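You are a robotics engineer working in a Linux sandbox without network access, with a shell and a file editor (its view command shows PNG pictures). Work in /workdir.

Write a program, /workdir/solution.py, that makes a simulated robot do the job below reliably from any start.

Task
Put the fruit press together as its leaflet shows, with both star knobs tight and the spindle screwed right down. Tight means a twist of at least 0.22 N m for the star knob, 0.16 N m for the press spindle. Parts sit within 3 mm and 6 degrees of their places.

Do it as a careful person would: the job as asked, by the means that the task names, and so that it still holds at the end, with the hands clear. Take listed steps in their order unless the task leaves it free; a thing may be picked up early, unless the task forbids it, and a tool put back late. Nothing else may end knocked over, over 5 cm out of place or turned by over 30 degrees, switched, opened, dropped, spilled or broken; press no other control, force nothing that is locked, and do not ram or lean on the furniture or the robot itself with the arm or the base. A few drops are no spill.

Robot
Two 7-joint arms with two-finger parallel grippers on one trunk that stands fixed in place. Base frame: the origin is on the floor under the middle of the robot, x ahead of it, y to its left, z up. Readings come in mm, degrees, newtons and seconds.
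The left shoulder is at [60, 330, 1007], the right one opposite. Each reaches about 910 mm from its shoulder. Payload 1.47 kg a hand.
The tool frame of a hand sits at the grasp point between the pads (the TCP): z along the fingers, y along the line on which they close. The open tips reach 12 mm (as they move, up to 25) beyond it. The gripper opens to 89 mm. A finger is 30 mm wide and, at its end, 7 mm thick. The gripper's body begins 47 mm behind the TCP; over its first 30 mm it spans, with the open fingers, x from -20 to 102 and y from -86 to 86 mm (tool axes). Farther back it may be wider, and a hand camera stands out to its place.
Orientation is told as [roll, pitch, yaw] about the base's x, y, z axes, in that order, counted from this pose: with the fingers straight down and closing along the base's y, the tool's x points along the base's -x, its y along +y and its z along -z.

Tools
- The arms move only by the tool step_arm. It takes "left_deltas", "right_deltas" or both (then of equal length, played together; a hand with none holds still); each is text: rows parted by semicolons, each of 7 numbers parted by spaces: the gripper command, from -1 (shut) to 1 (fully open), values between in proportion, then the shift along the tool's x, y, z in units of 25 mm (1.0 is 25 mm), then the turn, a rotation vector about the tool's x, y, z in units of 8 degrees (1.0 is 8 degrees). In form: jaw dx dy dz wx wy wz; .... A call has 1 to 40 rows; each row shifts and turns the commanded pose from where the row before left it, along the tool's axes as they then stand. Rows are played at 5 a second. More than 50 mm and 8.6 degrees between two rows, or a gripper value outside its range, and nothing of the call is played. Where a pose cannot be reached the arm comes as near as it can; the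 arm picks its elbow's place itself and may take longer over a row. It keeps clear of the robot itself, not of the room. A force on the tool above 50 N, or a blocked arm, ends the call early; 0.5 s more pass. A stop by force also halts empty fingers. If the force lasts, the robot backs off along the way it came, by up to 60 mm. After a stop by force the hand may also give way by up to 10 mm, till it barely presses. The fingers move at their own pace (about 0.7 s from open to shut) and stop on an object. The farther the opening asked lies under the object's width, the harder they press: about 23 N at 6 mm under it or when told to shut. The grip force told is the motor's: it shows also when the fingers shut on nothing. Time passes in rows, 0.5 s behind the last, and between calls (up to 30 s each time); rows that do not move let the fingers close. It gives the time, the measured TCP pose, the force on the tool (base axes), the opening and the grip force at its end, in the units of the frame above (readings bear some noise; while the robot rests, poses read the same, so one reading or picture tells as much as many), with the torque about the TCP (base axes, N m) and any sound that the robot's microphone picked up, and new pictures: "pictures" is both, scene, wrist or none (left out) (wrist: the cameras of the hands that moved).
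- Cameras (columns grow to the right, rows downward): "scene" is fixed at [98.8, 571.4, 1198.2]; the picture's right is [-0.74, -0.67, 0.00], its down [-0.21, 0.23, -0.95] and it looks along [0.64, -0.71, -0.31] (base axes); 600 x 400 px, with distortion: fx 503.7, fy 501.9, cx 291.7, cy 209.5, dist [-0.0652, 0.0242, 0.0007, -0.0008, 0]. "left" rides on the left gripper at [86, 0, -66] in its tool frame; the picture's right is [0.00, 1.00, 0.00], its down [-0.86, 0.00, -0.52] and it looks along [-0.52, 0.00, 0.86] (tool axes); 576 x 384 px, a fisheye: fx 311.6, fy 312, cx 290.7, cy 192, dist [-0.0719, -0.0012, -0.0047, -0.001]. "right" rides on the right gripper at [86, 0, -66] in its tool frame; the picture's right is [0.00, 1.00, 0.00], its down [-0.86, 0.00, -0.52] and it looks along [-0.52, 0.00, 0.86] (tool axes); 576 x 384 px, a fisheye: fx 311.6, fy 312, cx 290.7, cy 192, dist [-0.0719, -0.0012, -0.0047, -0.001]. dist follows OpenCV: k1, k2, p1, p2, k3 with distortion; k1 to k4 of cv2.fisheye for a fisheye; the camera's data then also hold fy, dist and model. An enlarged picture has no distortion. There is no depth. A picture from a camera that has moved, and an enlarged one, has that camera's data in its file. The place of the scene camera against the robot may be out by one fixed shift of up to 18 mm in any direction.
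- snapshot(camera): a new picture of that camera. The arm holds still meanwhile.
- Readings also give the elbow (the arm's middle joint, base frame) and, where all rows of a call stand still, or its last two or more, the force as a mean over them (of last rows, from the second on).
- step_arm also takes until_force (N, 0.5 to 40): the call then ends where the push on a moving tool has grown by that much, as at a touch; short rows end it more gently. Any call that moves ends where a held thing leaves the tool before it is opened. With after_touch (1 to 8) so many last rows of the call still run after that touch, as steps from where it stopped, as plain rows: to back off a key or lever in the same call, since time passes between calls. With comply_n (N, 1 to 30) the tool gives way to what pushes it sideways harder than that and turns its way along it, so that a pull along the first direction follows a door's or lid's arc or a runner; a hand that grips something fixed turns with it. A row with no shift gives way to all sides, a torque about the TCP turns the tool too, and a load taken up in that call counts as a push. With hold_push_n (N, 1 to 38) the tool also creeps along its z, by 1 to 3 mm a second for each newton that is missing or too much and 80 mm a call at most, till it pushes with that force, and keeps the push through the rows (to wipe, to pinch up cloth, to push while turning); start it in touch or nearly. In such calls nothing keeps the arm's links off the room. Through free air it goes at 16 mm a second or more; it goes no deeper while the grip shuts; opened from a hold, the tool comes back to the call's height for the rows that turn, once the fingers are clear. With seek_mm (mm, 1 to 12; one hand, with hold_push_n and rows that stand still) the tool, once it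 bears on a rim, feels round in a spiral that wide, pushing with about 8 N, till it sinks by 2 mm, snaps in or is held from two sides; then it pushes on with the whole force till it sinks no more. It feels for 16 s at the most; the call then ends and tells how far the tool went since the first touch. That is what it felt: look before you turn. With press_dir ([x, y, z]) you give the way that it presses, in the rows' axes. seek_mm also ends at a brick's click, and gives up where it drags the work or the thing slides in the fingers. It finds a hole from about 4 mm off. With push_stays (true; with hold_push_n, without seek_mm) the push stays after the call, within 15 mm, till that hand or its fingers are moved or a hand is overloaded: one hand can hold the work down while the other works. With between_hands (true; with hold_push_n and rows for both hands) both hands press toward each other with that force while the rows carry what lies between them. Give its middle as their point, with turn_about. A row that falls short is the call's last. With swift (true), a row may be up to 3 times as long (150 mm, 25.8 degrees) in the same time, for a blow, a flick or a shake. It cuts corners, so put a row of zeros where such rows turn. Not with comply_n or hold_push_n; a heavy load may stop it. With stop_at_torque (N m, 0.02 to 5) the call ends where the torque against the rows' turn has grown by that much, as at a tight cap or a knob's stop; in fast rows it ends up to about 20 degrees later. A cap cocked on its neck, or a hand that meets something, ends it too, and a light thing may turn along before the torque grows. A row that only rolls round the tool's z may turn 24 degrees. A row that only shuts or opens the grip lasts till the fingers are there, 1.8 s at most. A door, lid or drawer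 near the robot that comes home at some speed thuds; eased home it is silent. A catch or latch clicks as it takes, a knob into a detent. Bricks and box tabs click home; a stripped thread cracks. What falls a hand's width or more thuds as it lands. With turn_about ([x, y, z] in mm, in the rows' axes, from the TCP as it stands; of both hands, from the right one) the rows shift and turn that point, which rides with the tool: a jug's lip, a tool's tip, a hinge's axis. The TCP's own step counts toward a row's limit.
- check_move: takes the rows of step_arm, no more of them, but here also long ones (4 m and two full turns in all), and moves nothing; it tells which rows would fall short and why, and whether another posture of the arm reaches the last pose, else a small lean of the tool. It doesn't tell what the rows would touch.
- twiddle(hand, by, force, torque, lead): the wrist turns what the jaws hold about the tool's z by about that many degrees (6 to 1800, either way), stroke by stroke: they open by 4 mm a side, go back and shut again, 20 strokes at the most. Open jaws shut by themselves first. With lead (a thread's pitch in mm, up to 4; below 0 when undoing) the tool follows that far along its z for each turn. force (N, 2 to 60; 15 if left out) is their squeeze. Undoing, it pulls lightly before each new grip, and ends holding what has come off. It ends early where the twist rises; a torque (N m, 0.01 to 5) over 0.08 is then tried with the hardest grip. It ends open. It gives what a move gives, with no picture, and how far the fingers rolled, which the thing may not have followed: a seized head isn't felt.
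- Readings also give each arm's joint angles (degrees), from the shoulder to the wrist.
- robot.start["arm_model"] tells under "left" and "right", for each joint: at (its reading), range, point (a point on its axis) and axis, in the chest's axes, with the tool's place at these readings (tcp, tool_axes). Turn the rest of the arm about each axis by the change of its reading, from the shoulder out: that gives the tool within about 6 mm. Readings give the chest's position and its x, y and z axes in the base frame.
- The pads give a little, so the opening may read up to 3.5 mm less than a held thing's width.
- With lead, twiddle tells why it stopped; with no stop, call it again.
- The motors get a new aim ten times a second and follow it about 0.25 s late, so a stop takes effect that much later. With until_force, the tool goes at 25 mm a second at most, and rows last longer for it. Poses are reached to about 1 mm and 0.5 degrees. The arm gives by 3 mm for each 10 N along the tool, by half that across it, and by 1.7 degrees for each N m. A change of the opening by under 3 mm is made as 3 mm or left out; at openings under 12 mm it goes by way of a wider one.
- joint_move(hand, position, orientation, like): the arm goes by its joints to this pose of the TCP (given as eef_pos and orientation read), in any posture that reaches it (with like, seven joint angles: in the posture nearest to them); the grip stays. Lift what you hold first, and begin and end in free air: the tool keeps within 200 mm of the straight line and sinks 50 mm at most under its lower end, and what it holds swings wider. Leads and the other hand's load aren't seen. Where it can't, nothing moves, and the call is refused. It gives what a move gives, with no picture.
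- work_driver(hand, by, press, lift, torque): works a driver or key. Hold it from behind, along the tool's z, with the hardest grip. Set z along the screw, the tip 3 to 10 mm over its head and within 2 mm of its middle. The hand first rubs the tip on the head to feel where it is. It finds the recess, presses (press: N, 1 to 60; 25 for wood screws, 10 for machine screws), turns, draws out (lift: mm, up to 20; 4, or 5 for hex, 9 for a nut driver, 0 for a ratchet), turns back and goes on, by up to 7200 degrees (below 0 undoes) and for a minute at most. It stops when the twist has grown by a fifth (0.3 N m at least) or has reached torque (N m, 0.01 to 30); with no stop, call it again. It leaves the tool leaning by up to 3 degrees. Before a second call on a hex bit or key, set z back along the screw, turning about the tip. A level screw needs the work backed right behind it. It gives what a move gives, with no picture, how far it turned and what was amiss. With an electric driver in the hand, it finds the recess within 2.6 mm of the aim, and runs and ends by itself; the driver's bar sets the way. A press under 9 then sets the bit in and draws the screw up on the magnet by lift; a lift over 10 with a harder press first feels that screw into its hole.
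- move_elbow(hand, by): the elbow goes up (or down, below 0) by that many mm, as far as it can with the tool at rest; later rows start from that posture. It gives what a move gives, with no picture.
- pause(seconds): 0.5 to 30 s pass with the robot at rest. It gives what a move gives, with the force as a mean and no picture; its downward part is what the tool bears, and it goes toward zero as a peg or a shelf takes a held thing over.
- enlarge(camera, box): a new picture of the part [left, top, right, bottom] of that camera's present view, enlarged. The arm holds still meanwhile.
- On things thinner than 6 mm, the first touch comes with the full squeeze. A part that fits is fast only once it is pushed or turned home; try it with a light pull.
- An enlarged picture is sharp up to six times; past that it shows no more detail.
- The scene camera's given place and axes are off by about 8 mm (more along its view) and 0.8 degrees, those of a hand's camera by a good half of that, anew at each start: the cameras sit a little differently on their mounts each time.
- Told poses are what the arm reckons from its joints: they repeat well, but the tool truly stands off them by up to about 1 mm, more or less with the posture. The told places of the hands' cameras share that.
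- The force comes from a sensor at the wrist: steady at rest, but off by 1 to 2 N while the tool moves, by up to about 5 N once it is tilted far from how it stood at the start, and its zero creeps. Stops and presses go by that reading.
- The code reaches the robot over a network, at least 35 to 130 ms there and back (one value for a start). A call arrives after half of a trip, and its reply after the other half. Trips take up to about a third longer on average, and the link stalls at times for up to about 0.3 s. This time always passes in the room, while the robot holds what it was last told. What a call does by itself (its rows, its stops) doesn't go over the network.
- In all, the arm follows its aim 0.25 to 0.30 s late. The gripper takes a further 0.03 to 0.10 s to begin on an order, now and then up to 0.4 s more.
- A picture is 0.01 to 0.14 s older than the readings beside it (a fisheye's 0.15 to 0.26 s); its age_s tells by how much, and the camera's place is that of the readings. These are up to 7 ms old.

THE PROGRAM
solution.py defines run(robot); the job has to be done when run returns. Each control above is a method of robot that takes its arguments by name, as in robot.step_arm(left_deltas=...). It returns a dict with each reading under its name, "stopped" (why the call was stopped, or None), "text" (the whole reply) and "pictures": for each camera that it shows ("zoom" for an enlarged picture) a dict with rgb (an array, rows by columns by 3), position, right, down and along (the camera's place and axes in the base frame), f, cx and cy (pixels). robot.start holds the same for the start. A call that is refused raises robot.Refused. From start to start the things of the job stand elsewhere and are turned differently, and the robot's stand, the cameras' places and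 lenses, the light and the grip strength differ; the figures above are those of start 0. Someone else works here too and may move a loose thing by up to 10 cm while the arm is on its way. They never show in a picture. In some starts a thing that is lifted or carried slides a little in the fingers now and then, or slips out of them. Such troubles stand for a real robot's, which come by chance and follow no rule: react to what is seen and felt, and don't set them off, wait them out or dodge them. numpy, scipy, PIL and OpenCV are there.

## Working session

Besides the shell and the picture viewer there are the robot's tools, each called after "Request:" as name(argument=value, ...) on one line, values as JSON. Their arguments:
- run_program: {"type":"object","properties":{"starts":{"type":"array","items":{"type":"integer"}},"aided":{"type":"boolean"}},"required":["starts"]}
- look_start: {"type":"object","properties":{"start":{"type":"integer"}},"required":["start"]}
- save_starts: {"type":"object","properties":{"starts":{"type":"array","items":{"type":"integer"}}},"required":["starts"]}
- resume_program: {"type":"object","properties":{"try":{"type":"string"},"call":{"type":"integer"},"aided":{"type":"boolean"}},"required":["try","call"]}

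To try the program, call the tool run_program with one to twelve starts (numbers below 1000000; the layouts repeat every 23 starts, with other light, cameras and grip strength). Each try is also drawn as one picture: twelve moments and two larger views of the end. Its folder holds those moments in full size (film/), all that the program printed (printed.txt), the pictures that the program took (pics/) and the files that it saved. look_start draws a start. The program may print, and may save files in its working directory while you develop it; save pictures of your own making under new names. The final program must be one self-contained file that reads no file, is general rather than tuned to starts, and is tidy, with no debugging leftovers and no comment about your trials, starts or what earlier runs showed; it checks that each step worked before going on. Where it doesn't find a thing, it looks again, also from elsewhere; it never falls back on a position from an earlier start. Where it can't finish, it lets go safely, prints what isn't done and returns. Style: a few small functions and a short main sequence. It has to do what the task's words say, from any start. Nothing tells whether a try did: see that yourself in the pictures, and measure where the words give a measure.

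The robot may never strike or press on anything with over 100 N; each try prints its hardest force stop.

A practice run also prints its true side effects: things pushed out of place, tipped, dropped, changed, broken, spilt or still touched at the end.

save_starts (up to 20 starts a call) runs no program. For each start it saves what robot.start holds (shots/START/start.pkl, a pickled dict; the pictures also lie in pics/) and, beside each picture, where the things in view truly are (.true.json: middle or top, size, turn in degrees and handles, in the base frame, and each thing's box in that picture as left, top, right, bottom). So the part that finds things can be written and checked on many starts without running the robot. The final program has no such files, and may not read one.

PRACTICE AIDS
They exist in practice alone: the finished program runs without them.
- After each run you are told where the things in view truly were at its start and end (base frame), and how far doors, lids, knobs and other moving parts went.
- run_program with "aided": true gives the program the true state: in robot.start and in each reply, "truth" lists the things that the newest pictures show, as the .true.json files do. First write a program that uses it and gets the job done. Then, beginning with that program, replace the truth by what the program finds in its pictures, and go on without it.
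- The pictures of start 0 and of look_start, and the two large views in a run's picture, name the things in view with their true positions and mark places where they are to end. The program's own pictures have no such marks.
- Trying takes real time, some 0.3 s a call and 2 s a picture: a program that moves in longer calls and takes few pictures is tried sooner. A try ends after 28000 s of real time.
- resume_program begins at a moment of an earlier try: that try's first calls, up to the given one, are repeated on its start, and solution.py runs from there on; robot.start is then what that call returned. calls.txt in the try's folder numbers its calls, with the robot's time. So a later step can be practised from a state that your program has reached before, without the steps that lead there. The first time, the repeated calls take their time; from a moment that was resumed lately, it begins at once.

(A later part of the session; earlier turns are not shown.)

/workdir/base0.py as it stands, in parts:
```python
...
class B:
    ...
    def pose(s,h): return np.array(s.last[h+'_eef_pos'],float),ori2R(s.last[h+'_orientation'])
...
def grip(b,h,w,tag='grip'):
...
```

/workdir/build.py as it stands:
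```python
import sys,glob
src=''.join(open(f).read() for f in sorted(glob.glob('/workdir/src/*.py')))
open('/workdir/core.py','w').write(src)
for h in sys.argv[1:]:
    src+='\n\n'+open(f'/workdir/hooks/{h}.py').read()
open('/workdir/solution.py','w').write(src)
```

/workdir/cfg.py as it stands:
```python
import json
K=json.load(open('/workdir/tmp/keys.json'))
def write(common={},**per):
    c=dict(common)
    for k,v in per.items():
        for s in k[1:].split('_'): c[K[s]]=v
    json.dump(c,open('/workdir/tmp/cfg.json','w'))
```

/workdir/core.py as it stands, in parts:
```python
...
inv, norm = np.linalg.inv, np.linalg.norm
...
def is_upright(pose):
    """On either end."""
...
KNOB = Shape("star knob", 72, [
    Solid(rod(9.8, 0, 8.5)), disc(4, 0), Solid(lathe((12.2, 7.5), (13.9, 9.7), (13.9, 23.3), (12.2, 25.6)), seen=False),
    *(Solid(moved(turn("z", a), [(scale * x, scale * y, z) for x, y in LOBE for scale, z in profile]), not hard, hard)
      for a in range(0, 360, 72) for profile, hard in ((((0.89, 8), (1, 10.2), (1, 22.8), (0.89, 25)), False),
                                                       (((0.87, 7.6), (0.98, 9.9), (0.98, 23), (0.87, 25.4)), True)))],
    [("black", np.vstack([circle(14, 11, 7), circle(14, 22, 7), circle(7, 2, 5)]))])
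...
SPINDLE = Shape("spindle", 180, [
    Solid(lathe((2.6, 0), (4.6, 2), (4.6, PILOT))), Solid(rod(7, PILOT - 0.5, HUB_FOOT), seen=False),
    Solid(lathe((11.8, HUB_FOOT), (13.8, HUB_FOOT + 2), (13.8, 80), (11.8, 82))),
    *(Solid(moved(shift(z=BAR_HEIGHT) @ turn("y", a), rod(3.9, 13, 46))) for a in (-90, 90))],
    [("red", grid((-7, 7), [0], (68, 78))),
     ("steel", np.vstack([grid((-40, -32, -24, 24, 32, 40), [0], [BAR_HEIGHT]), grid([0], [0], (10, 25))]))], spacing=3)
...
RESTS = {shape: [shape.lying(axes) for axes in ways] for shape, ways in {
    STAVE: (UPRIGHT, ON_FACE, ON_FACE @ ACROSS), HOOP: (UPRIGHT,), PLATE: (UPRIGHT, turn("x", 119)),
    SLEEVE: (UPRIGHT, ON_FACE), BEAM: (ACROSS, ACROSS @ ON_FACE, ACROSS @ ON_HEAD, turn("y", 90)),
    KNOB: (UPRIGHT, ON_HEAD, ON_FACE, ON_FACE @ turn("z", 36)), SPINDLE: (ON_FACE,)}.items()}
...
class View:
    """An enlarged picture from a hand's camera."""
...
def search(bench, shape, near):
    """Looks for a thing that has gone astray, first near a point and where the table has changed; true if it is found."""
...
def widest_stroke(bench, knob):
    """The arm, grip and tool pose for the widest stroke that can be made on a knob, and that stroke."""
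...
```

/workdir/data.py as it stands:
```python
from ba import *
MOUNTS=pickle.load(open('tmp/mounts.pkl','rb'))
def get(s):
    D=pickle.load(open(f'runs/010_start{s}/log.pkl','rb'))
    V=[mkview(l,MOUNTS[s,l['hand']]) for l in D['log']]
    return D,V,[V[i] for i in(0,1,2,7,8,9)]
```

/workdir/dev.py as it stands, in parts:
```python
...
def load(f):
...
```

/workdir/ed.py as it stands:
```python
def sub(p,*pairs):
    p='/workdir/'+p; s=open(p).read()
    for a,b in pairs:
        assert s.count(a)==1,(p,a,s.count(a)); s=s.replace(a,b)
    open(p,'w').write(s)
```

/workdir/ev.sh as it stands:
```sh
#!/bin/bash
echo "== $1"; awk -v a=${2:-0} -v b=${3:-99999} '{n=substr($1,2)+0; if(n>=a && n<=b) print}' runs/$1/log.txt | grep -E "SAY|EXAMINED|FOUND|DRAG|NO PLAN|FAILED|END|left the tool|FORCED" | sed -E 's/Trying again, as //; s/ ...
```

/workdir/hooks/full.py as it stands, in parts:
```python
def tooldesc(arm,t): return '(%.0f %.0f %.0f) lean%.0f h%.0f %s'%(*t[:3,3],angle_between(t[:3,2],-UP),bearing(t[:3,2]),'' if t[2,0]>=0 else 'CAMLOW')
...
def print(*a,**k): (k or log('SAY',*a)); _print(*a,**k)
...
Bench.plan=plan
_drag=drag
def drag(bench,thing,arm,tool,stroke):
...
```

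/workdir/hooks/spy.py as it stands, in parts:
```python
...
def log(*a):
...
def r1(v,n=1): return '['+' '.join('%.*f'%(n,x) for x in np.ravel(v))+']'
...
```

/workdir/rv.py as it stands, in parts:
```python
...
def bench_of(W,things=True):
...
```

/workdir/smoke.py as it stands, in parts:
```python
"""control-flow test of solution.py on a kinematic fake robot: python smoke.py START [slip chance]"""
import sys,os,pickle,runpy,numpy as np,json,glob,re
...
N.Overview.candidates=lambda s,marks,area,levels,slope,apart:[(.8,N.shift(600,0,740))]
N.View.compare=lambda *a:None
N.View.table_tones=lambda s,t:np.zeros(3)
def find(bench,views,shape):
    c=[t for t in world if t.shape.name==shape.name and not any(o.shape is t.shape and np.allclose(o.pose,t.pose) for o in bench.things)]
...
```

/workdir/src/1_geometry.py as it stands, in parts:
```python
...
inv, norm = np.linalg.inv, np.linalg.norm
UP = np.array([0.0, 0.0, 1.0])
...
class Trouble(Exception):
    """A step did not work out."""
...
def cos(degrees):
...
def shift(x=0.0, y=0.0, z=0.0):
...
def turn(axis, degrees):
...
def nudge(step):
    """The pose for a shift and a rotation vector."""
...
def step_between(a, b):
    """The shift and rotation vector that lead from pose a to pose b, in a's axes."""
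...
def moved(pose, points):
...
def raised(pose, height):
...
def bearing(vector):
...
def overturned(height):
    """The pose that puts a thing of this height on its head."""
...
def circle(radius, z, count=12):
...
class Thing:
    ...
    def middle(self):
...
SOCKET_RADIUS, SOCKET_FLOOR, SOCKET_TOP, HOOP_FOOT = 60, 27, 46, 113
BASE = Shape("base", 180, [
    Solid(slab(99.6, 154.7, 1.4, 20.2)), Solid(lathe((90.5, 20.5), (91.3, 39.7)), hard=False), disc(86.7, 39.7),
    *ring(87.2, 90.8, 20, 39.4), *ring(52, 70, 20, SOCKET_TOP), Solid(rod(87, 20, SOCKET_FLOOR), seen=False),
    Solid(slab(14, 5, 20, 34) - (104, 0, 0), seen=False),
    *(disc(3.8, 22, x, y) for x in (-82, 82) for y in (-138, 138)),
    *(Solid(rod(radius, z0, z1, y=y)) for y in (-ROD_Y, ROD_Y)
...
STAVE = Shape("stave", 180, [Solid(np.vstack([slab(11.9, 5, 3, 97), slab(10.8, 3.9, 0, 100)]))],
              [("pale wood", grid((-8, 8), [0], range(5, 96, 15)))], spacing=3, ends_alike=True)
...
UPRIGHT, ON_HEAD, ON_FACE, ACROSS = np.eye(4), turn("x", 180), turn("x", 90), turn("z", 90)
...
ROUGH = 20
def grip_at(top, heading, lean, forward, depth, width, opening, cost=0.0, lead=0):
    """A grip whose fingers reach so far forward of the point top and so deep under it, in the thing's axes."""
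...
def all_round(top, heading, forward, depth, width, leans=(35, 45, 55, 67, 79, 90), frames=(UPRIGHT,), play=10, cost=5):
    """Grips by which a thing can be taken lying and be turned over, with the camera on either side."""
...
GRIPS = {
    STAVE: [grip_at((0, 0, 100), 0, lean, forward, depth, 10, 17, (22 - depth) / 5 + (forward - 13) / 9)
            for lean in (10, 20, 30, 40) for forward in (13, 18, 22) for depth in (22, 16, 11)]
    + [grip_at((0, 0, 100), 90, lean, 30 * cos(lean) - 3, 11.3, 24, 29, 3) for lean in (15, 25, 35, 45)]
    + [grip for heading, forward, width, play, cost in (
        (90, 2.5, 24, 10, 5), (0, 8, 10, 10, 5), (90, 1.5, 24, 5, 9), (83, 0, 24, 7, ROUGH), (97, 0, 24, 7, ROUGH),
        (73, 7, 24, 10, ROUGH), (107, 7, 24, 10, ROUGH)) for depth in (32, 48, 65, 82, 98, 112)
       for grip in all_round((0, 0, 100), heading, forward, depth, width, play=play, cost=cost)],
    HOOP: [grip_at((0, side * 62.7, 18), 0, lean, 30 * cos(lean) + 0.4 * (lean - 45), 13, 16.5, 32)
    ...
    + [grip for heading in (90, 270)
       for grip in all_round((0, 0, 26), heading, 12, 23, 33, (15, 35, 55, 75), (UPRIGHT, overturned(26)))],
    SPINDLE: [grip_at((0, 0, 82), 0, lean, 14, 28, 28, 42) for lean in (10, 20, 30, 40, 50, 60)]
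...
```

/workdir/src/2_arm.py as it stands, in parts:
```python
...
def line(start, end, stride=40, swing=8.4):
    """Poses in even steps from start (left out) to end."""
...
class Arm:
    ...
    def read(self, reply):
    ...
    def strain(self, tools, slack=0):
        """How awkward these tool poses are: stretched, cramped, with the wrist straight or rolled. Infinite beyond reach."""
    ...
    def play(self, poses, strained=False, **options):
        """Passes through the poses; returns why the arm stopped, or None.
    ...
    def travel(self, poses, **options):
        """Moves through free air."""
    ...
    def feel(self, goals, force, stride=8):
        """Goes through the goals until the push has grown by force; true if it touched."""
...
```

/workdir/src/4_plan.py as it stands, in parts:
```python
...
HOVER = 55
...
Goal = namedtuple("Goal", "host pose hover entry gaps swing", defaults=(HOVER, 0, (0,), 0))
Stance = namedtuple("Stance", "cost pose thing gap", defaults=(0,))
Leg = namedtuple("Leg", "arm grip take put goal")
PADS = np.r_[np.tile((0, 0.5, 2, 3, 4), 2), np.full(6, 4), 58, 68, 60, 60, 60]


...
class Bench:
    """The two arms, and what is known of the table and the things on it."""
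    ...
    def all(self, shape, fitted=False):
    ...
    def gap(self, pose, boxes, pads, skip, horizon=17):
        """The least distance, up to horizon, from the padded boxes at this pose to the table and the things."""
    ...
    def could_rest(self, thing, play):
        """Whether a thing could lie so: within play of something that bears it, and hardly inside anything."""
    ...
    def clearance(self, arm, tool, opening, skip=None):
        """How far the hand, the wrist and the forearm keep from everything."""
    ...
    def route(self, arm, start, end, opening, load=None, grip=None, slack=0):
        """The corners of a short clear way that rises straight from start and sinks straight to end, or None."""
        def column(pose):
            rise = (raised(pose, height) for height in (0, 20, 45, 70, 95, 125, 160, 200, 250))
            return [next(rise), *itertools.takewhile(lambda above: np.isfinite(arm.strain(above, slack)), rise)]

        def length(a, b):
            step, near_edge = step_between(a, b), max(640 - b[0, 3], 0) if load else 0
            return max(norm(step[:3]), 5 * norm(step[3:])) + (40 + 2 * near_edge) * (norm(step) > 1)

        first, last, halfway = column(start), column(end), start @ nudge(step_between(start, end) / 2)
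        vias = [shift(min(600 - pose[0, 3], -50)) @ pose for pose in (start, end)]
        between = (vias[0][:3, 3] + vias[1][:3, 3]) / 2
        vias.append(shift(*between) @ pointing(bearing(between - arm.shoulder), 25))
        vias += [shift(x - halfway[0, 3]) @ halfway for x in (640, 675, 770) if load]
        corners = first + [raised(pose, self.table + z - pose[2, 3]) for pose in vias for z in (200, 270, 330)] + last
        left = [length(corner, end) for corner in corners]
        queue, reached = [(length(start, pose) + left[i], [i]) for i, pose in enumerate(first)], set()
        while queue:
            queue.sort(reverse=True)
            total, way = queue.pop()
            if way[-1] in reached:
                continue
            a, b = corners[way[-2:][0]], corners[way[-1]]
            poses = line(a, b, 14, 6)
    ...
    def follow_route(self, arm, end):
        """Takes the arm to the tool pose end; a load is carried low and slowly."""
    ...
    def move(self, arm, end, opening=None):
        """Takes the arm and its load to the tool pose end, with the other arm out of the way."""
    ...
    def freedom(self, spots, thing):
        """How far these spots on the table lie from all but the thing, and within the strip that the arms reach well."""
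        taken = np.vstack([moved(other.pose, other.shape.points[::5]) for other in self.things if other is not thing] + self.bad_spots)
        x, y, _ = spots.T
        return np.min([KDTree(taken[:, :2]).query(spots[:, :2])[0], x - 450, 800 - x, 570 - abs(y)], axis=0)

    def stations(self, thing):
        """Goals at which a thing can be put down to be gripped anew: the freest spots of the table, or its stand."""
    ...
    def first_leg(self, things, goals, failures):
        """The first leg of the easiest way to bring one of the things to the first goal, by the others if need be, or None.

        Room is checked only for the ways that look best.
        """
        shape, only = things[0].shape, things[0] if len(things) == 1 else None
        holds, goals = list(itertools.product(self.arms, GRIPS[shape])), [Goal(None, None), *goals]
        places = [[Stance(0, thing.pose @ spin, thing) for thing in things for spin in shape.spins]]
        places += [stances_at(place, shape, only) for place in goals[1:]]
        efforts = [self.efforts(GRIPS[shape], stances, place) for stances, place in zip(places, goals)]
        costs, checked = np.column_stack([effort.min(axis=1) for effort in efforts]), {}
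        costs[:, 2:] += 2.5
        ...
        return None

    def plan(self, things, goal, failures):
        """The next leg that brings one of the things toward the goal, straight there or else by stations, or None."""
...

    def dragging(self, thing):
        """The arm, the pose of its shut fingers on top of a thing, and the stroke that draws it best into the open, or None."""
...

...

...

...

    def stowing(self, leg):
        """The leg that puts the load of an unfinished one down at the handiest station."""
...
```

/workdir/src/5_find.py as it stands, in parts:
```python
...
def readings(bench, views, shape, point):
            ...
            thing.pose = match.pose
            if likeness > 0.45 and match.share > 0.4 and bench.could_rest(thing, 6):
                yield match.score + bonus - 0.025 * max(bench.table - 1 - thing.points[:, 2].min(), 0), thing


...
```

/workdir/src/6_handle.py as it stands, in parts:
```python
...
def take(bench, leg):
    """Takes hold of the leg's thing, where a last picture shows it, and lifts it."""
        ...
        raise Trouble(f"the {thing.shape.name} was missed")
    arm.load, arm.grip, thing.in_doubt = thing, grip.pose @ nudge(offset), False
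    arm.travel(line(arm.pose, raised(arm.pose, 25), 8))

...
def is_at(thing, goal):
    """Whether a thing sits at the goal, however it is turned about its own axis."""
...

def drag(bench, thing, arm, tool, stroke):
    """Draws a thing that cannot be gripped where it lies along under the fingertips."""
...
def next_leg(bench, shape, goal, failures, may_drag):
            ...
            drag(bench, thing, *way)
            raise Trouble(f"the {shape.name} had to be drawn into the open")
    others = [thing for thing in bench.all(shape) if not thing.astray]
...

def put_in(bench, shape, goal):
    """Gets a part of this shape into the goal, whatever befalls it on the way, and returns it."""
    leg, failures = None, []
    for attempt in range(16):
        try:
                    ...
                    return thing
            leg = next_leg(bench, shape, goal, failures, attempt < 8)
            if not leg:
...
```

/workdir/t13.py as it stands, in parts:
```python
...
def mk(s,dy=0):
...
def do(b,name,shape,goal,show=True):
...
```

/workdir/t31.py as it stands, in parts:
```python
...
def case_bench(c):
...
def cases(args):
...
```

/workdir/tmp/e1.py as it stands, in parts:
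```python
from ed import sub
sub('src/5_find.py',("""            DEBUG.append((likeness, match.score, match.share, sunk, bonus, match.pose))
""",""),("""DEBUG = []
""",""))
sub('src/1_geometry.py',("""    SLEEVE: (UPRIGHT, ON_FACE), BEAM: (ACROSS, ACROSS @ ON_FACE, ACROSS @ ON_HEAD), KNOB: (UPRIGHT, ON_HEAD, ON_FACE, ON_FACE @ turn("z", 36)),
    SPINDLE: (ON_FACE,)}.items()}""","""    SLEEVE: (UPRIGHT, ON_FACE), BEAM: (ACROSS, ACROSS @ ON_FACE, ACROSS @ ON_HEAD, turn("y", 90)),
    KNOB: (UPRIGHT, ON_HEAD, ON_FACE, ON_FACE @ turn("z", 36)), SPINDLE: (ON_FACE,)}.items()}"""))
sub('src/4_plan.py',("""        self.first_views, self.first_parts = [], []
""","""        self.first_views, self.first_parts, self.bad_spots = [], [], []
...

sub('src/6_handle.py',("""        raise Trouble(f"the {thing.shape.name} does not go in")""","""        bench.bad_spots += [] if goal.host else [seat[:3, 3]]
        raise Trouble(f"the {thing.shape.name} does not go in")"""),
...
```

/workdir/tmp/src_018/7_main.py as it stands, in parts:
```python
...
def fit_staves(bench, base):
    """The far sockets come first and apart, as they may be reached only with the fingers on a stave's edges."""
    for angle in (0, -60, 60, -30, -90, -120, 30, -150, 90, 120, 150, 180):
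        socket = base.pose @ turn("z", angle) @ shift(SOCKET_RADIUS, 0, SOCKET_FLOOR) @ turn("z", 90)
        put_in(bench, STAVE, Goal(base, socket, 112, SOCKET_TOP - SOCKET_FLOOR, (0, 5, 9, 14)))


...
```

View /workdir/tmp/f.png

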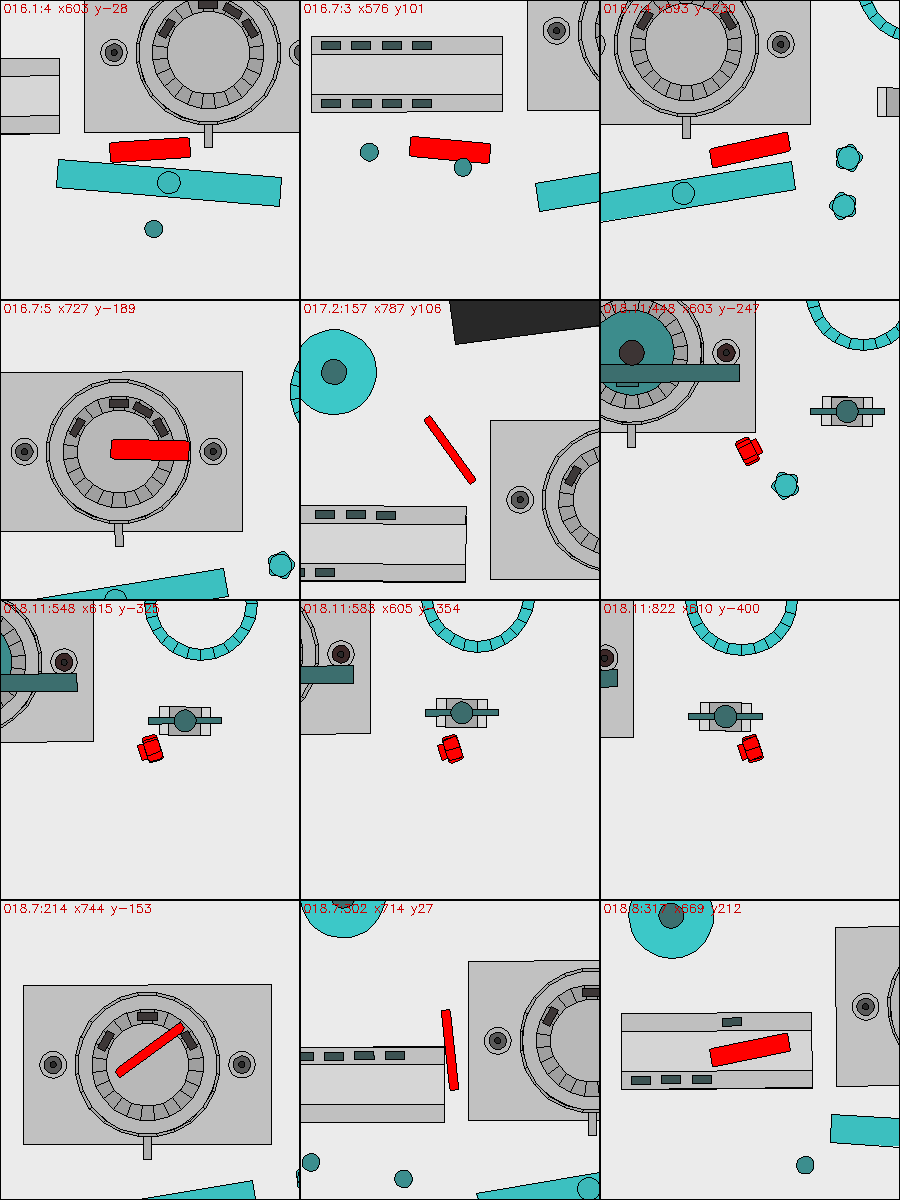

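```bash
cd /workdir; cat > t39.py <<'E'
import glob,re,numpy as np
out=[]
for f in sorted(glob.glob('runs/0*/log.txt')):
    L=open(f).read().split('\n'); grip=None; forced=False
    for l in L:
        m=re.match(r'\[(\d+)\] +([lr]) t(\d+) (\d+) +(\{.*?\} )?\[([^]]*)\].* w ([\d.]+)',l)
        if 'TAKE' in l: kind=l.split()[2]; grip=None; forced=False; seq=[]; state=0
        if 'FORCED' in l: forced=True
        if m and 'state' in dir():
            p=np.array(m.group(6).split(),float); n=int(m.group(4))
            if state==0 and m.group(5): state=1
            elif state==1 and n==1: state=2; grip=p; t0=int(m.group(3)); rows=0
            elif state==2:
                r=re.search(r'stopped in row (\d+).*left the tool',l)
                if r and not forced: out.append((rows+int(r.group(1)),'%s rows %d+%s/%d t%d d%.0f dz%.0f'%(kind[:5],rows,r.group(1),n,int(m.group(3))-t0,np.hypot(*(p-grip)[:2]),p[2]-grip[2]))); state=3
                rows+=n
print(len(out)); print('; '.join(s for _,s in sorted(out)))
E
python t39.py
```

```text
17
sleev rows 0+5/5 t1 d1 dz25; sleev rows 0+5/5 t2 d2 dz26; stave rows 0+5/5 t2 d0 dz25; press rows 5+4/21 t3 d128 dz60; stave rows 5+4/17 t3 d26 dz39; press rows 5+6/31 t5 d81 dz79; sleev rows 5+6/22 t4 d95 dz42; stave rows 5+6/23 t5 d15 dz119; stave rows 5+7/22 t4 d140 dz39; stave rows 5+8/16 t4 d193 dz96; hoop rows 5+9/27 t5 d36 dz146; stave rows 5+10/14 t4 d205 dz136; stave rows 5+11/16 t5 d135 dz92; star rows 5+14/22 t6 d64 dz61; stave rows 5+15/16 t5 d282 dz130; stave rows 5+15/17 t5 d197 dz136; star rows 424+18/35 t105 d83 dz58
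```

```bash
cd /workdir; cat t33.py; python - <<'E'
from ed import sub
s=open('src/4_plan.py').read(); i=s.index('    def dragging('); j=s.index('    def stowing(')
s=s[:i]+'''    def clearing(self, thing, failures):
        """The leg that takes the nearest movable neighbour of a thing away, or None. Staves may leave their sockets."""
        def apart(points):
            return KDTree(thing.points[:, :2]).query(points[:, :2])[0].min()

        movable = [other for other in self.things if other is not thing and other.shape in GRIPS and apart(other.points) < 65
                   and (not other.fitted or other.shape is thing.shape is STAVE)]
        legs = (self.first_leg([other], [goal], failures) for other in sorted(movable, key=lambda other: apart(other.points))
                for goal in sorted(self.stations(other), key=lambda goal: norm(step_between(other.pose, goal.pose) * (1, 1, 1, 9, 9, 1)))
                if apart(moved(goal.pose, other.shape.points[::9])) > 120)
        return next(filter(None, itertools.islice(legs, 200)), None)

    def shoves(self, thing):
        """Yields how far a thing can be shoved in all directions, where the fingertips touch down for it, and their stroke.

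        It follows fully when they are behind it; by half when they press on it, and only as long as they stay on it.
        """
        points, core = thing.points, thing.shape.boxes + [[1.5], [-1.5]]
        for way in circle(1, 0, 24):
            along = (points - thing.middle) @ way
            rear = points[(along + 2 * norm(np.cross(points - thing.middle, way), axis=1)).argmin()]
            top = points[(points[:, 2] - 0.4 * norm(points - rear - 6 * way, axis=1)).argmax()]
            behind = np.r_[rear[:2] - 16 * way[:2], max(points[:, 2].min(), self.table) + 3]
            for length in range(10, 301, 10):
                if self.gap(shift(*length * way + 2 * UP) @ thing.pose, core, 0, thing) <= 0:
                    break
                yield length * way, Shove(None, shift(*behind), (length + 12) * way, False)
                if length < np.ptp(along):
                    yield 0.8 * length * way, Shove(None, shift(*top), 2 * length * way, True)

    def shoving(self, thing):
        """The shove that brings a thing best into the open, or None. Chance decides between those about as good."""
        def is_free(arm, tools, skip):
            return np.isfinite(arm.strain(np.array(tools))).all() and all(self.clearance(arm, tool, 0, skip) > 1.5 for tool in tools)

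        moves, shoves = zip(*self.shoves(thing), (np.zeros(3), None))
        rooms = np.minimum(self.freedom(np.vstack([thing.points[::19] + move for move in moves]), thing), 60)
        worths = rooms.reshape(len(moves), -1).mean(axis=1) - np.abs(norm(moves, axis=1) - 50) / 15 + np.random.normal(0, 1, len(moves))
        for shove in filter(None, [shoves[i] for i in np.argsort(-worths)]):
            for heading, lean, arm in itertools.product((0, -25, 25, -50, 50, -80, 80), (20, 8, 35, 50, 65), self.arms):
                spot = shove.tool[:3, 3]
                tool = grip_at(spot, bearing(spot - arm.shoulder) + heading, lean, 30 * cos(lean), 0, 0, 0).pose
                if (is_free(arm, line(raised(tool, HOVER + 15), tool, 15)[::-1], thing if shove.presses else None)
                        and is_free(arm, line(tool, shift(*shove.stroke) @ tool, 12)[::-1], thing)):
                    return shove._replace(arm=arm, tool=tool)
        return None

'''+s[j:]
open('src/4_plan.py','w').write(s)
sub('src/4_plan.py',('''Leg = namedtuple("Leg", "arm grip take put goal")
''','''Leg = namedtuple("Leg", "arm grip take put goal")
Shove = namedtuple("Shove", "arm tool stroke presses")
'''),
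('''        taken = np.vstack([moved(other.pose, other.shape.points[::5]) for''','''        taken = np.vstack([other.points[::5] for'''),
('''        def length(a, b):
            step, near_edge = step_between(a, b), max(640 - b[0, 3], 0) if load else 0
            return max(norm(step[:3]), 5 * norm(step[3:])) + (40 + 2 * near_edge) * (norm(step) > 1)
''','''        def length(a, b):
            step, places = step_between(a, b), np.linspace(a[:2, 3], b[:2, 3], 9)
            risk = max(600 - b[0, 3], 0) + 400 * (cdist(places, baskets) < 100).sum() / 9 if load else 0
            return max(norm(step[:3]), 5 * norm(step[3:])) + (40 + 2 * risk) * (norm(step) > 1)

        baskets = np.reshape([base.middle[:2] for base in self.all(BASE)], (-1, 2))'''),
('''        """The corners of a short clear way that rises straight from start and sinks straight to end, or None."""''',
'''        """The corners of a short clear way that rises straight from start and sinks straight to end, or None.

        A load keeps away from the table's edge and from over the basket, where it would be lost if it fell.
        """'''),
('left = [length(corner, end) for corner in corners]','left = [norm(corner[:3, 3] - end[:3, 3]) for corner in corners]'),
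('for x in (640, 675, 770) if load]','for x in (610, 660, 770) if load]'))
sub('src/1_geometry.py',('''(73, 7, 24, 10, ROUGH), (107, 7, 24, 10, ROUGH)) for depth in (32, 48, 65, 82, 98, 112)
''','''(73, 7, 24, 10, ROUGH), (107, 7, 24, 10, ROUGH), (-20, 2, 10, 12, ROUGH), (20, 2, 10, 12, ROUGH))
       for depth in (32, 48, 65, 82, 98, 112)
'''),
('''heading, 12, 23, 33, (15, 35, 55, 75), (UPRIGHT, overturned(26)))],''','''heading, 12, 22, 33, (15, 35, 55, 75), (UPRIGHT, overturned(26)))]
    + all_round((0, 0, 18), 0, 15, 28, 26, (10, 28, 46), [shift(z=13) @ turn("x", a) @ turn("z", b) for a in (-90, 90) for b in (0, 180)]),'''))
sub('src/5_find.py',('''            if likeness > 0.45 and match.share > 0.4 and bench.could_rest(thing, 6):
                yield match.score + bonus - 0.025 * max(bench.table - 1 - thing.points[:, 2].min(), 0), thing
''','''            sunk = max(bench.table - thing.points[:, 2].min(), 0)
            if likeness > 0.45 and match.share > 0.4 and bench.could_rest(thing, 6):
                yield match.score + bonus - 0.025 * max(sunk - 1, 0), Thing(shape, raised(thing.pose, sunk))
'''))
s=open('src/6_handle.py').read(); i=s.index('def drag('); j=s.index('def put_in(')
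s=s[:i]+'''def shove_free(bench, thing, shove):
    """Shoves a thing that cannot be gripped where it lies."""
    arm = shove.arm
    bench.move(arm, raised(shove.tool, HOVER), 0)
    thing.in_doubt = True
    touched = arm.feel([raised(shove.tool, 8), raised(shove.tool, -5 * shove.presses)], 3)
    if shove.presses and touched:
        arm.play(line(arm.pose, shift(*shove.stroke) @ arm.pose, 6), hold_push_n=4, press_dir=(-arm.pose[2, :3]).tolist())
    else:
        arm.feel([shift(*shove.stroke + UP) @ arm.pose], 10)
    arm.travel(line(arm.pose, raised(arm.pose, HOVER), 14))
    raise Trouble(f"the {thing.shape.name} had to be shoved into the open")


def next_leg(bench, shape, goal, failures):
    """The next leg for a part of this shape, or for what hems it in, or None.

    Strays come first; one that cannot be gripped waits for the others, unless it lies on the base.
    """
    def first(legs):
        return next(filter(None, legs), None)

    def freeing(thing):
        return bench.clearing(thing, failures) or (shove := bench.shoving(thing)) and shove_free(bench, thing, shove)

    strays, others = ([thing for thing in bench.all(shape) if thing.astray == astray] for astray in (True, False))
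    urgent = [thing for thing in strays if norm((thing.middle - bench.all(BASE)[0].middle)[:2]) < 100]
    return (first(bench.plan([thing], goal, failures) or freeing(thing) for thing in urgent)
            or first(bench.plan(things, goal, failures) for things in [[thing] for thing in strays] + [others] if things)
            or first(map(freeing, strays + others)))


'''+s[j:]
open('src/6_handle.py','w').write(s)
sub('src/6_handle.py',('for attempt in range(16):','for _ in range(24):'),('next_leg(bench, shape, goal, failures, attempt < 8)','next_leg(bench, shape, goal, failures)'),
('arm.load, arm.grip, thing.in_doubt = thing, grip.pose @ nudge(offset), False','arm.load, arm.grip, thing.in_doubt, thing.fitted = thing, grip.pose @ nudge(offset), False, False'))
sub('src/7_main.py',('''    for angle in (0, -60, 60, -30, -90, -120, 30, -150, 90, 120, 150, 180):
        socket = base.pose @ turn("z", angle) @ shift(SOCKET_RADIUS, 0, SOCKET_FLOOR) @ turn("z", 90)
        put_in(bench, STAVE, Goal(base, socket, 112, SOCKET_TOP - SOCKET_FLOOR, (0, 5, 9, 14)))
''','''    goals = [Goal(base, base.pose @ turn("z", angle) @ shift(SOCKET_RADIUS, 0, SOCKET_FLOOR) @ turn("z", 90),
                  112, SOCKET_TOP - SOCKET_FLOOR, (0, 5, 9, 14))
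             for angle in (0, -60, 60, -30, -90, -120, 30, -150, 90, 120, 150, 180)]
    for _ in range(40):
        empty = [goal for goal in goals if not any(is_at(stave, goal) for stave in bench.all(STAVE, fitted=True))]
        if not empty:
            return
        put_in(bench, STAVE, empty[0])
    raise Trouble("the staves do not stay in their sockets")
'''))
s=open('hooks/full.py').read(); i=s.index('_drag=drag')
s=s[:i]+'''_shove=shove_free
def shove_free(bench,thing,shove):
    log('DRAG','press' if shove.presses else 'push',thing.shape.name,'from',r1(thing.middle),'by',r1(shove.stroke),shove.arm.side,tooldesc(shove.arm,shove.tool)); _shove(bench,thing,shove)
_clearing=Bench.clearing
def clearing(s,thing,failures):
    t=time.time(); leg=_clearing(s,thing,failures); log('CLEARING',leg and leg.take.thing.shape.name+r1(leg.take.thing.middle,0),'%.0fs'%(time.time()-t)); return leg
Bench.clearing=clearing
'''
open('hooks/full.py','w').write(s)
E
sed -i 's/DRAG|NO PLAN/DRAG|CLEARING|NO PLAN/; s/to be drawn/to be shoved/' ev.sh
python build.py spy full drop
cat > t33.py <<'E'
"""what the program would do on the hard cases"""
from t32 import *
ims=[]
for c in cases(sys.argv[1:]):
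    b,th,g=case_bench(c); t=time.time(); s=''; extra=[]
    for n in range(9):
        p=b.plan([th],g,[])
        if p: s+=' PLAN%s'%('r' if p.grip.cost>=ROUGH else ''); break
        leg=b.clearing(th,[])
        if leg: o=leg.take.thing; s+=' clear %s%s(%.0f,%.0f)'%(o.shape.name[-5:],'*'*o.fitted,*leg.put.pose[:2,3]); o.pose=leg.put.pose; o.fitted=False; continue
        t1=time.time(); sh=b.shoving(th)
        if not sh: s+=' STUCK'; break
        mv=sh.stroke*.4 if sh.presses else sh.stroke*(1-12/norm(sh.stroke)); s+=' %s(%.0f,%.0f|%.0fs)'%('press' if sh.presses else 'push',*mv[:2],time.time()-t1); th.pose=shift(*mv)@th.pose
        if b.gap(th.pose,th.shape.boxes,0,th)>3: th.pose=raised(th.pose,b.table-th.points[:,2].min())
        if s.count('|')>2: break
    print(c['id'],th.shape.name[-5:],s,'%.0fs'%(time.time()-t),flush=True)
E
export OMP_NUM_THREADS=1 OPENBLAS_NUM_THREADS=1; (timeout 560 python t33.py 016.1:0 016.1:4 016.7:3 016.7:4 016.7:5 016.8:2 017.2:157 018.11:406 018.11:448 018.11:548 018.11:583 018.11:748 018.11:822 018.11:896 018.13:320 > tmp/a0.txt 2>&1 & timeout 560 python t33.py 018.2:90 018.5:665 018.7:214 018.7:302 018.7:337 018.7:370 018.8:317 018.8:352 018.8:387 018.8:527 > tmp/a1.txt 2>&1; wait); cat tmp/a0.txt tmp/a1.txt
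```

```text
"""drag planner on no-plan cases"""
from t32 import *
ims=[]
for c in cases(sys.argv[1:]):
    b,th,g=case_bench(c); extra=[]; p0=th.pose; msg=''
    for n in range(4):
        t=time.time(); p=b.plan([th],g,[]); msg+=' plan %s %.0fs'%(bool(p),time.time()-t)
        if p: break
        t=time.time(); w=b.dragging(th); msg+=' drag %s %.0fs'%(w and (w[0].side[0]+tooldesc(w[0],w[1]),w[2][:2].round()),time.time()-t)
        if not w: break
        th.pose=shift(*w[2])@th.pose; extra.append(Thing(th.shape,th.pose))
    print(c['id'],msg,flush=True); th.pose=p0; ims.append(draw(b,th,extra=extra,scale=.6))
ims+=[ims[0]*0]*(-len(ims)%3); cv2.imwrite('tmp/f.png',np.vstack([np.hstack(ims[i:i+3]) for i in range(0,len(ims),3)]))
016.1:0 stave  press(-6,23|1s) push(0,40|1s) push(0,10|3s) 15s
016.1:4 stave  clear sbeam(538,196) PLAN 26s
016.7:3 stave  clear leeve(540,290) PLAN 15s
016.7:4 stave  clear sbeam(542,-64) PLAN 28s
016.7:5 stave  clear stave*(580,-70) clear stave*(580,10) PLANr 31s
016.8:2 sbeam  press(2,8|14s) press(2,8|15s) STUCK 47s
017.2:157 stave  PLANr 9s
018.11:406 sbeam  clear stave(540,70) STUCK 3s
018.11:448  knob  PLAN 2s
018.11:548  knob  PLAN 1s
018.11:583  knob  PLAN 1s
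018.11:748  knob  PLAN 1s
018.11:822  knob  PLAN 1s
018.11:896  knob  push(-49,49|2s) PLAN 4s
018.13:320 leeve  STUCK 1s
018.2:90 stave  STUCK 16s
018.5:665  knob  PLAN 2s
018.7:214 stave  PLANr 9s
018.7:302 stave  clear stave(540,150) PLANr 14s
018.7:337 stave  PLANr 6s
018.7:370 stave  clear stave(540,150) press(31,8|5s) PLANr 25s
018.8:317 stave  clear stave(540,410) clear stave(640,470) clear stave(540,490) push(0,180|1s) PLAN 44s
018.8:352 stave  clear stave(540,410) clear stave(640,470) clear stave(540,490) clear stave(720,450) push(0,180|0s) PLANr 60s
018.8:387 stave  clear stave(540,410) clear stave(540,310) clear stave(740,410) press(0,56|6s) clear stave(640,470) push(0,150|3s) PLAN 81s
018.8:527 stave  clear stave(540,410) clear stave(540,310) clear stave(740,410) STUCK 18s
```

```bash
cd /workdir; python - <<'E'
from ed import sub
sub('src/4_plan.py',('''        holds, goals = list(itertools.product(self.arms, GRIPS[shape])), [Goal(None, None), *goals]
        places = [[Stance(0, thing.pose @ spin, thing) for thing in things for spin in shape.spins]]
''','''        places = [[Stance(norm(thing.middle - goals[0].pose[:3, 3]) / 50, thing.pose @ spin, thing) for thing in things for spin in shape.spins]]
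        holds, goals = list(itertools.product(self.arms, GRIPS[shape])), [Goal(None, None), *goals]
'''))
E
python build.py spy full drop; cat > t40.py <<'E'
"""nominal plans and carried ways"""
from t13 import *
def way(b,p):
    arm=p.arm; th=p.take.thing; keep=th.pose; arm.pose=raised(p.take.pose@p.grip.pose,25); arm.width=arm.opening=p.grip.width; arm.load=th; arm.grip=p.grip.pose; out=[]
    arm.travel=lambda poses:out.extend(poses)
    try: b.follow_route(arm,raised(p.put.pose,p.goal.hover)@p.grip.pose)
    except Trouble as e: arm.load=None; return 'NOWAY'
    arm.load=None; P=[t@inv(p.grip.pose) for t in out]; M=np.array([moved(q,th.shape.middle) for q in P]); low=np.array([moved(q,th.shape.points)[:,2].min()-740 for q in P])
    st=max(norm(step_between(a,c)[:3]) for a,c in zip([arm.pose]+out,out)); sw=max(norm(step_between(a,c)[3:]) for a,c in zip([arm.pose]+out,out))
    ob=norm(M[:,:2]-b.all(BASE)[0].middle[:2],axis=1)<80
    return 'n%d high%d over%d minx%.0f step%.0f/%.1f'%(len(out),(low>90).sum(),ob.sum(),M[:,0].min(),st,sw)+(' '+' '.join('%.0f,%.0f,%.0f'%(*m[:2],l) for m,l in zip(M[::3],low[::3])) if os.environ.get('V') else '')
for s in map(int,sys.argv[1:]):
    b=mk(s); print('start',s,b.all(BASE)[0].pose[:3,3].round()); t0=time.time()
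    for name,shape,goal in goals(b):
        if shape is SPINDLE: goal=goal._replace(swing=0)
        for n in range(4):
            p=b.plan(b.all(shape),goal,[])
            if not p: print(name,'NONE'); th=b.all(shape)[0]; break
            th=p.take.thing; print(' ',name,p.arm.side[0],'(%.0f,%.0f)'%tuple(th.middle[:2]),'' if p.goal is goal else 'STATION',way(b,p),flush=True); th.pose=p.put.pose; th.astray=True; b.active=p.arm
            if p.goal is goal: break
        th.pose=goal.pose; th.fitted=True
    print('%.0fs'%(time.time()-t0))
E
export OMP_NUM_THREADS=1 OPENBLAS_NUM_THREADS=1; (V=1 python t40.py 2 > tmp/a0.txt 2>&1 & python t40.py 5 > tmp/a1.txt 2>&1; wait); cat tmp/a0.txt tmp/a1.txt | cut -c1-230
```

```text
Traceback (most recent call last):
  File "/workdir/t40.py", line 13, in <module>
    b=mk(s); print('start',s,b.all(BASE)[0].pose[:3,3].round()); t0=time.time()
  File "/workdir/t13.py", line 9, in mk
    b.things=[Thing(SH[k.rstrip('0123456789')],shift(y=dy)@p) for k,p in Wd[s].items()]; return b
                                                                         ~~^^^
KeyError: 2
start 5 [ 725. -200.  740.]
  0 r (706,10)  n24 high20 over7 minx706 step32/0.0
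  -60 r (634,10)  n18 high4 over9 minx634 step31/4.3
  60 r (706,48)  n15 high6 over1 minx706 step25/5.0
  -30 r (634,48)  n23 high7 over8 minx584 step32/1.9
  -90 r (634,86)  n20 high4 over8 minx634 step32/5.3
  -120 r (634,124)  n21 high3 over8 minx634 step25/7.1
  30 r (706,86)  n16 high8 over2 minx706 step27/2.1
  -150 r (634,162)  n20 high4 over7 minx638 step22/8.3
  90 r (634,200)  n23 high11 over4 minx634 step29/5.0
  120 r (706,124)  n15 high7 over2 minx695 step28/4.6
  150 r (706,162)  n20 high6 over2 minx673 step23/1.9
  180 l (706,200) STATION n15 high0 over0 minx580 step22/7.9
  180 r (580,70)  n17 high6 over4 minx586 step28/4.7
  hoop r (814,-455)  n21 high17 over6 minx725 step23/2.5
  plate r (559,158)  n26 high15 over6 minx559 step32/2.4
  sleeve r (769,-0)  n33 high7 over0 minx610 step30/1.0
  sleeve l (681,276)  n21 high6 over0 minx684 step30/4.2
  beam r (563,-265)  n15 high10 over7 minx563 step32/0.0
  knob r (507,-323)  n28 high15 over0 minx513 step31/7.9
  knob r (558,-565)  n21 high9 over0 minx567 step30/0.8
spind NONE
61s
```

```bash
cd /workdir; cat > t41.py <<'E'
"""nominal plans for the late parts in all worlds"""
from t13 import *
print(list(Wd))
for s in list(Wd)[int(sys.argv[1])::2]:
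    b=mk(s); msg=''; t0=time.time(); L=not is_upright(b.all(SPINDLE)[0].pose)
    for name,shape,goal in goals(b):
        if shape is SPINDLE: goal=goal._replace(swing=0)
        if shape is STAVE: th=b.all(STAVE)[0]; th.pose=goal.pose; th.fitted=True; continue
        n=do(b,name,shape,goal,False) if 0 else None
        for n in range(5):
            p=b.plan(b.all(shape),goal,[])
            if not p: th=b.all(shape)[0]; break
            th=p.take.thing; th.pose=p.put.pose; th.astray=True; b.active=p.arm
            if p.goal is goal: break
        msg+=' %s:%s'%(name[:3],n+1 if p else 'NONE'); th.pose=goal.pose if not p else p.put.pose; th.fitted=True
        if shape is KNOB: msg+='/%d'%widest_stroke(b,th)[3]; th.pose=raised(th.pose,-9)
    print(s,'y%.0f'%b.all(BASE)[0].pose[1,3],'lying'*L,msg,'%.0fs'%(time.time()-t0),flush=True)
E
export OMP_NUM_THREADS=1 OPENBLAS_NUM_THREADS=1; (python t41.py 0 > tmp/a0.txt 2>&1 & python t41.py 1 > tmp/a1.txt 2>&1; wait); cat tmp/a0.txt tmp/a1.txt | cut -c1-230; ls runs/*/world.pkl | wc -l; ls shots
```

```text
[0, 1, 3, 4, 5, 6]
0 y-200   hoo:1 pla:2 sle:1 sle:1 bea:1 kno:1/108 kno:1/144 spi:1 10s
3 y-150 lying  hoo:1 pla:1 sle:1 sle:1 bea:1 kno:1/108 kno:1/144 spi:2 11s
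5 y-200 lying  hoo:1 pla:1 sle:1 sle:1 bea:1 kno:1/108 kno:1/144 spi:2 13s
[0, 1, 3, 4, 5, 6]
1 y-101   hoo:1 pla:2 sle:1 sle:1 bea:1 kno:1/108 kno:1/144 spi:1 10s
4 y-51   hoo:1 pla:2 sle:1 sle:1 bea:1 kno:1/144 kno:1/144 spi:1 12s
6 y-101 lying  hoo:1 pla:1 sle:1 sle:1 bea:1 kno:1/108 kno:1/144 spi:1 11s
51
0
1
10
11
12
13
14
15
16
17
18
19
2
3
4
5
6
7
8
9
```

```bash
cd /workdir; python - <<'E'
import glob,pickle,re
W={}
for f in sorted(glob.glob('runs/*/world.pkl')):
    s=int(f.split('start')[1].split('/')[0]); w=pickle.load(open(f,'rb'))
    if len(w['things'])==24: W[s]=w
print(sorted(W)); pickle.dump({s:dict(things=w['things'],table=w['table']) for s,w in W.items()},open('tmp/worlds2.pkl','wb'))
E
cat > t42.py <<'E'
"""spindle plans with the press complete, random lying poses"""
from t31 import *
W2=pickle.load(open('tmp/worlds2.pkl','rb')); rng=np.random.default_rng(int(sys.argv[1])); word=sys.argv[2]
def staged(s,word):
    b=rv.bench_of(W2[s]); b.things[0].pose[2,3]=b.table
    for name,shape,goal in goals(b):
        if shape is SPINDLE: goal=goal._replace(swing=0)
        if name==word: return b,shape,goal
        th=b.all(shape)[0]; th.pose=raised(goal.pose,-9*(shape is KNOB)); th.fitted=True
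def legs(b,th,goal):
    for n in range(5):
        p=b.plan([th],goal,[])
        if not p: return 'X'
        th.pose=p.put.pose; b.active=p.arm
        if p.goal is goal: return str(n+1)
    return 'L'
if __name__=='__main__':
  for s in list(W2)[int(sys.argv[1])::2]:
    b,shape,goal=staged(s,word); th=b.all(shape)[0]; p0=th.pose; t0=time.time(); msg='%d y%.0f %s (%.0f,%.0f) %s |'%(s,b.things[0].pose[1,3],'up' if is_upright(p0) else 'ly',*p0[:2,3],legs(b,th,goal))
    for k in range(int(sys.argv[3])):
        while True:
            rest=RESTS[shape][rng.integers(len(RESTS[shape]))]; th.pose=shift(rng.uniform(510,800),rng.uniform(-550,300),b.table)@turn('z',rng.uniform(0,360))@rest
            if b.gap(raised(th.pose,5),shape.boxes,0,th)>3 and norm((th.middle-b.things[0].middle)[:2])>100: break
        m=th.middle; d=b.freedom(th.points,th).min(); h=bearing(th.pose[:,2]); r=legs(b,th,goal); msg+=' '+r+('(%.0f,%.0f,f%.0f,h%.0f)'%(*m[:2],d,h) if r=='X' else '')
    print(msg,'%.0fs'%(time.time()-t0),flush=True)
E
export OMP_NUM_THREADS=1 OPENBLAS_NUM_THREADS=1; (timeout 550 python t42.py 0 spind 5 > tmp/a0.txt 2>&1 & timeout 550 python t42.py 1 spind 5 > tmp/a1.txt 2>&1; wait); cat tmp/a0.txt tmp/a1.txt | cut -c1-230
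```

```text
[0, 1, 2, 3, 4, 5, 6, 7, 8, 9, 10, 11, 12, 13, 14, 15, 16]
2 y-100 ly (715,-560) 1 | 1 2 2 1 1 11s
8 y-50 ly (605,-357) 1 | 1 1 2 2 1 8s
1 y-101 up (652,-371) 1 | 1 2 2 1 1 10s
10 y0 ly (598,-319) 2 | 1 1 1 2 2 9s
3 y-151 ly (594,-427) 2 | 1 1 1 2 2 9s
5 y-200 ly (696,-603) 2 | 1 2 2 1 2 12s
11 y-100 up (652,-369) 1 | 1 2 1 2 1 9s
14 y0 ly (585,-353) 1 | 2 1 1 2 1 8s
16 y-0 ly (701,-257) 2 | 2 2 1 2 1 8s
7 y-150 ly (650,-533) 1 | 2 2 2 1 1 9s
0 y-200 up (652,-470) 1 | 2 1 1 2 2 9s
9 y-51 ly (541,-440) 1 | 1 2 1 1 2 10s
13 y-51 up (652,-321) 1 | 2 1 1 2 2 12s
4 y-51 up (652,-321) 1 | 2 2 1 2 2 9s
6 y-100 ly (607,-461) 1 | 2 1 2 1 1 7s
12 y-100 ly (595,-437) 1 | 1 2 1 2 1 7s
15 y0 ly (682,-330) 2 | 1 2 2 2 1 9s
```

```bash
cd /workdir; export OMP_NUM_THREADS=1 OPENBLAS_NUM_THREADS=1; for w in knob sleeve beam; do (timeout 190 python t42.py 0 $w 6 > tmp/a0.txt 2>&1 & timeout 190 python t42.py 1 $w 6 > tmp/a1.txt 2>&1; wait); echo $w $(cat tmp/a0.txt tmp/a1.txt | wc -l) $(cat tmp/a0.txt tmp/a1.txt | cut -d'|' -f2 | grep -o " [0-9XL][ (]\| [0-9XL]\b" | sort | uniq -c | tr '\n' ' '); cat tmp/a0.txt tmp/a1.txt | grep "X\|L" | cut -c1-150; done
```

```text
knob 17 19 1 31 2 2 X(
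16 y-0 up (529,-239) 1 | X(687,-225,f7,h114) 1 1 X(781,-176,f4,h-172) 1 2 8s
0 y-200 up (714,-422) 1 | 2 2 2 X(668,-383,f12,h-91) 2 1 14s
15 y0 up (573,-210) 1 | 1 X(746,283,f14,h-19) 2 2 1 2 11s
sleeve 17 51 1 2 X(
2 y-100 up (561,246) 1 | 1 1 1 X(597,-191,f12,h-80) 1 1 11s
8 y-50 up (505,-91) 1 | 1 2 X(788,-424,f-4,h-100) 1 1 1 9s
10 y0 up (551,387) 1 | 1 1 1 X(797,-394,f-14,h-103) 1 1 6s
3 y-151 up (571,294) 1 | 1 1 1 1 1 X(784,-381,f3,h94) 7s
16 y-0 up (531,343) 1 | 1 1 1 1 X(764,250,f4,h4) 1 6s
beam 17 29 1 22 2 3 X(
3 y-151 up (549,-123) 1 | 1 1 1 1 1 X(793,-459,f-51,h0) 3s
9 y-51 up (569,-104) 1 | 1 2 X(786,-419,f-13,h0) 2 1 1 9s
13 y-51 up (558,24) 1 | X(516,-480,f-74,h78) 2 2 1 1 2 7s
6 y-100 up (580,-88) 1 | X(792,-405,f-94,h-139) 2 2 1 1 1 8s
```

```bash
cd /workdir; python - <<'E'
from ed import sub
sub('smoke.py',("N.View.compare=lambda *a:None\n","N.View.compare=lambda *a:None\nN.Bench.could_rest=lambda *a:True\n"))
E
python -c "
from cfg import write; write({})"; python build.py spy full drop; export OMP_NUM_THREADS=1 OPENBLAS_NUM_THREADS=1; time python smoke.py 3 0.03 | tail -20; grep -c . tmp/smoke/log.txt; grep -A12 Traceback tmp/smoke/log.txt; cat tmp/keys.json; cat st.py
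```

```text
Trying again, as the stave slipped out of the fingers
smoke end: calls 477 robot time 970
745
{"0": "765,-576", "1": "804,-349", "2": "786,-358", "3": "807,-453", "4": "759,-332", "5": "814,-456", "6": "826,-373", "7": "798,-435", "8": "782,-359", "9": "785,-322", "10": "909,-349", "11": "798,-391", "12": "799,-380", "13": "801,-376", "14": "783,-310", "15": "799,-316", "16": "796,-400", "17": "759,-360", "18": "840,-474", "19": "803,-396"}"""summary of fits and events in runs"""
from rv import *
import sys,re,os
np.set_printoptions(suppress=True,linewidth=200)
for run in sorted(sum((glob.glob('runs/'+a+'*') for a in sys.argv[1:]),[])):
    if not os.path.exists(run+'/fits.pkl'): continue
    F=[f for f in fits(run) if len(f['views'])==1 and f['views'][0][0]>36]; print('==',run)
    def step(f):
        fr=shift(*moved(f['before'],SHAPES[f['shape']].middle)) if f['frame'] is None else f['frame']; return step_between(fr,f['after']@inv(f['before'])@fr)
    for i,f in enumerate(F):
        s=step(f); c=f['views'][0][0]; sp=f['spans']; tag=None
        if sp[0]==8 and f['frame'] is not None:
            g=F[i-1]
            if .8*f['score']>g['score'] or max(f['score'],g['score'])<.6: tag='SLID still %.2f'%g['score']
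        elif f['frame'] is None and (f['score']<.62 or norm(s[:3])>2.6): tag={4:'hover',2.5:'host',2:'after'}.get(sp[0],'?')
        if tag: print('  ',c,f['shape'],tag,'%.2f sh %.2f'%(f['score'],f['share']),s.round(1))
    L=open(run+'/log.txt').read().split('\n')
    ev=[l.split()[0]+k for l in L for k,p in(('seek','seek_mm'),('thud','thud'),('left','left the tool'),('click','click'),('crack','crack'),('REF','REFUSED'),('short','fell short'),('50N','above 50')) if p in l and l.startswith('[')]
    print('   events',*ev)
    Fm=[(max(abs(float(x)) for x in m.group(2).split()),m.group(1)) for l in L for m in [re.search(r'^(\[\d+\]).* F \[([^]]*)\]',l)] if m]
    print('   max force',sorted(Fm)[-3:])
real	1m17.534s
user	1m16.952s
sys	0m0.408s
```

```bash
cd /workdir; grep -H "END real" runs/018*/log.txt | sed 's/runs.//; s/.log.txt//'; python -c "
from cfg import write
write({}, s0_1_3_4_6_8_9_17=dict(drop={'stave':0.25,'hoop':0.4,'plate':0.4,'sleeve':0.5,'crossbeam':0.6,'knob':0.5,'spindle':0.7},limit=4000,late=30,loose=1))"
```

```text
018_start10:[564] END real 2454 rss 420 cpu 325
018_start11:[954] END real 4576 rss 445 cpu 921
018_start12:[626] END real 3011 rss 444 cpu 509
018_start13:[520] END real 2761 rss 453 cpu 422
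018_start14:[565] END real 2361 rss 394 cpu 83
018_start15:[998] END real 3957 rss 418 cpu 256
018_start16:[428] END real 1706 rss 406 cpu 163
018_start2:[634] END real 2805 rss 400 cpu 209
018_start5:[723] END real 3353 rss 417 cpu 340
018_start7:[420] END real 2105 rss 391 cpu 285
018_start8:[588] END real 2900 rss 407 cpu 428
018_start9:[170] END real 937 rss 395 cpu 179
```

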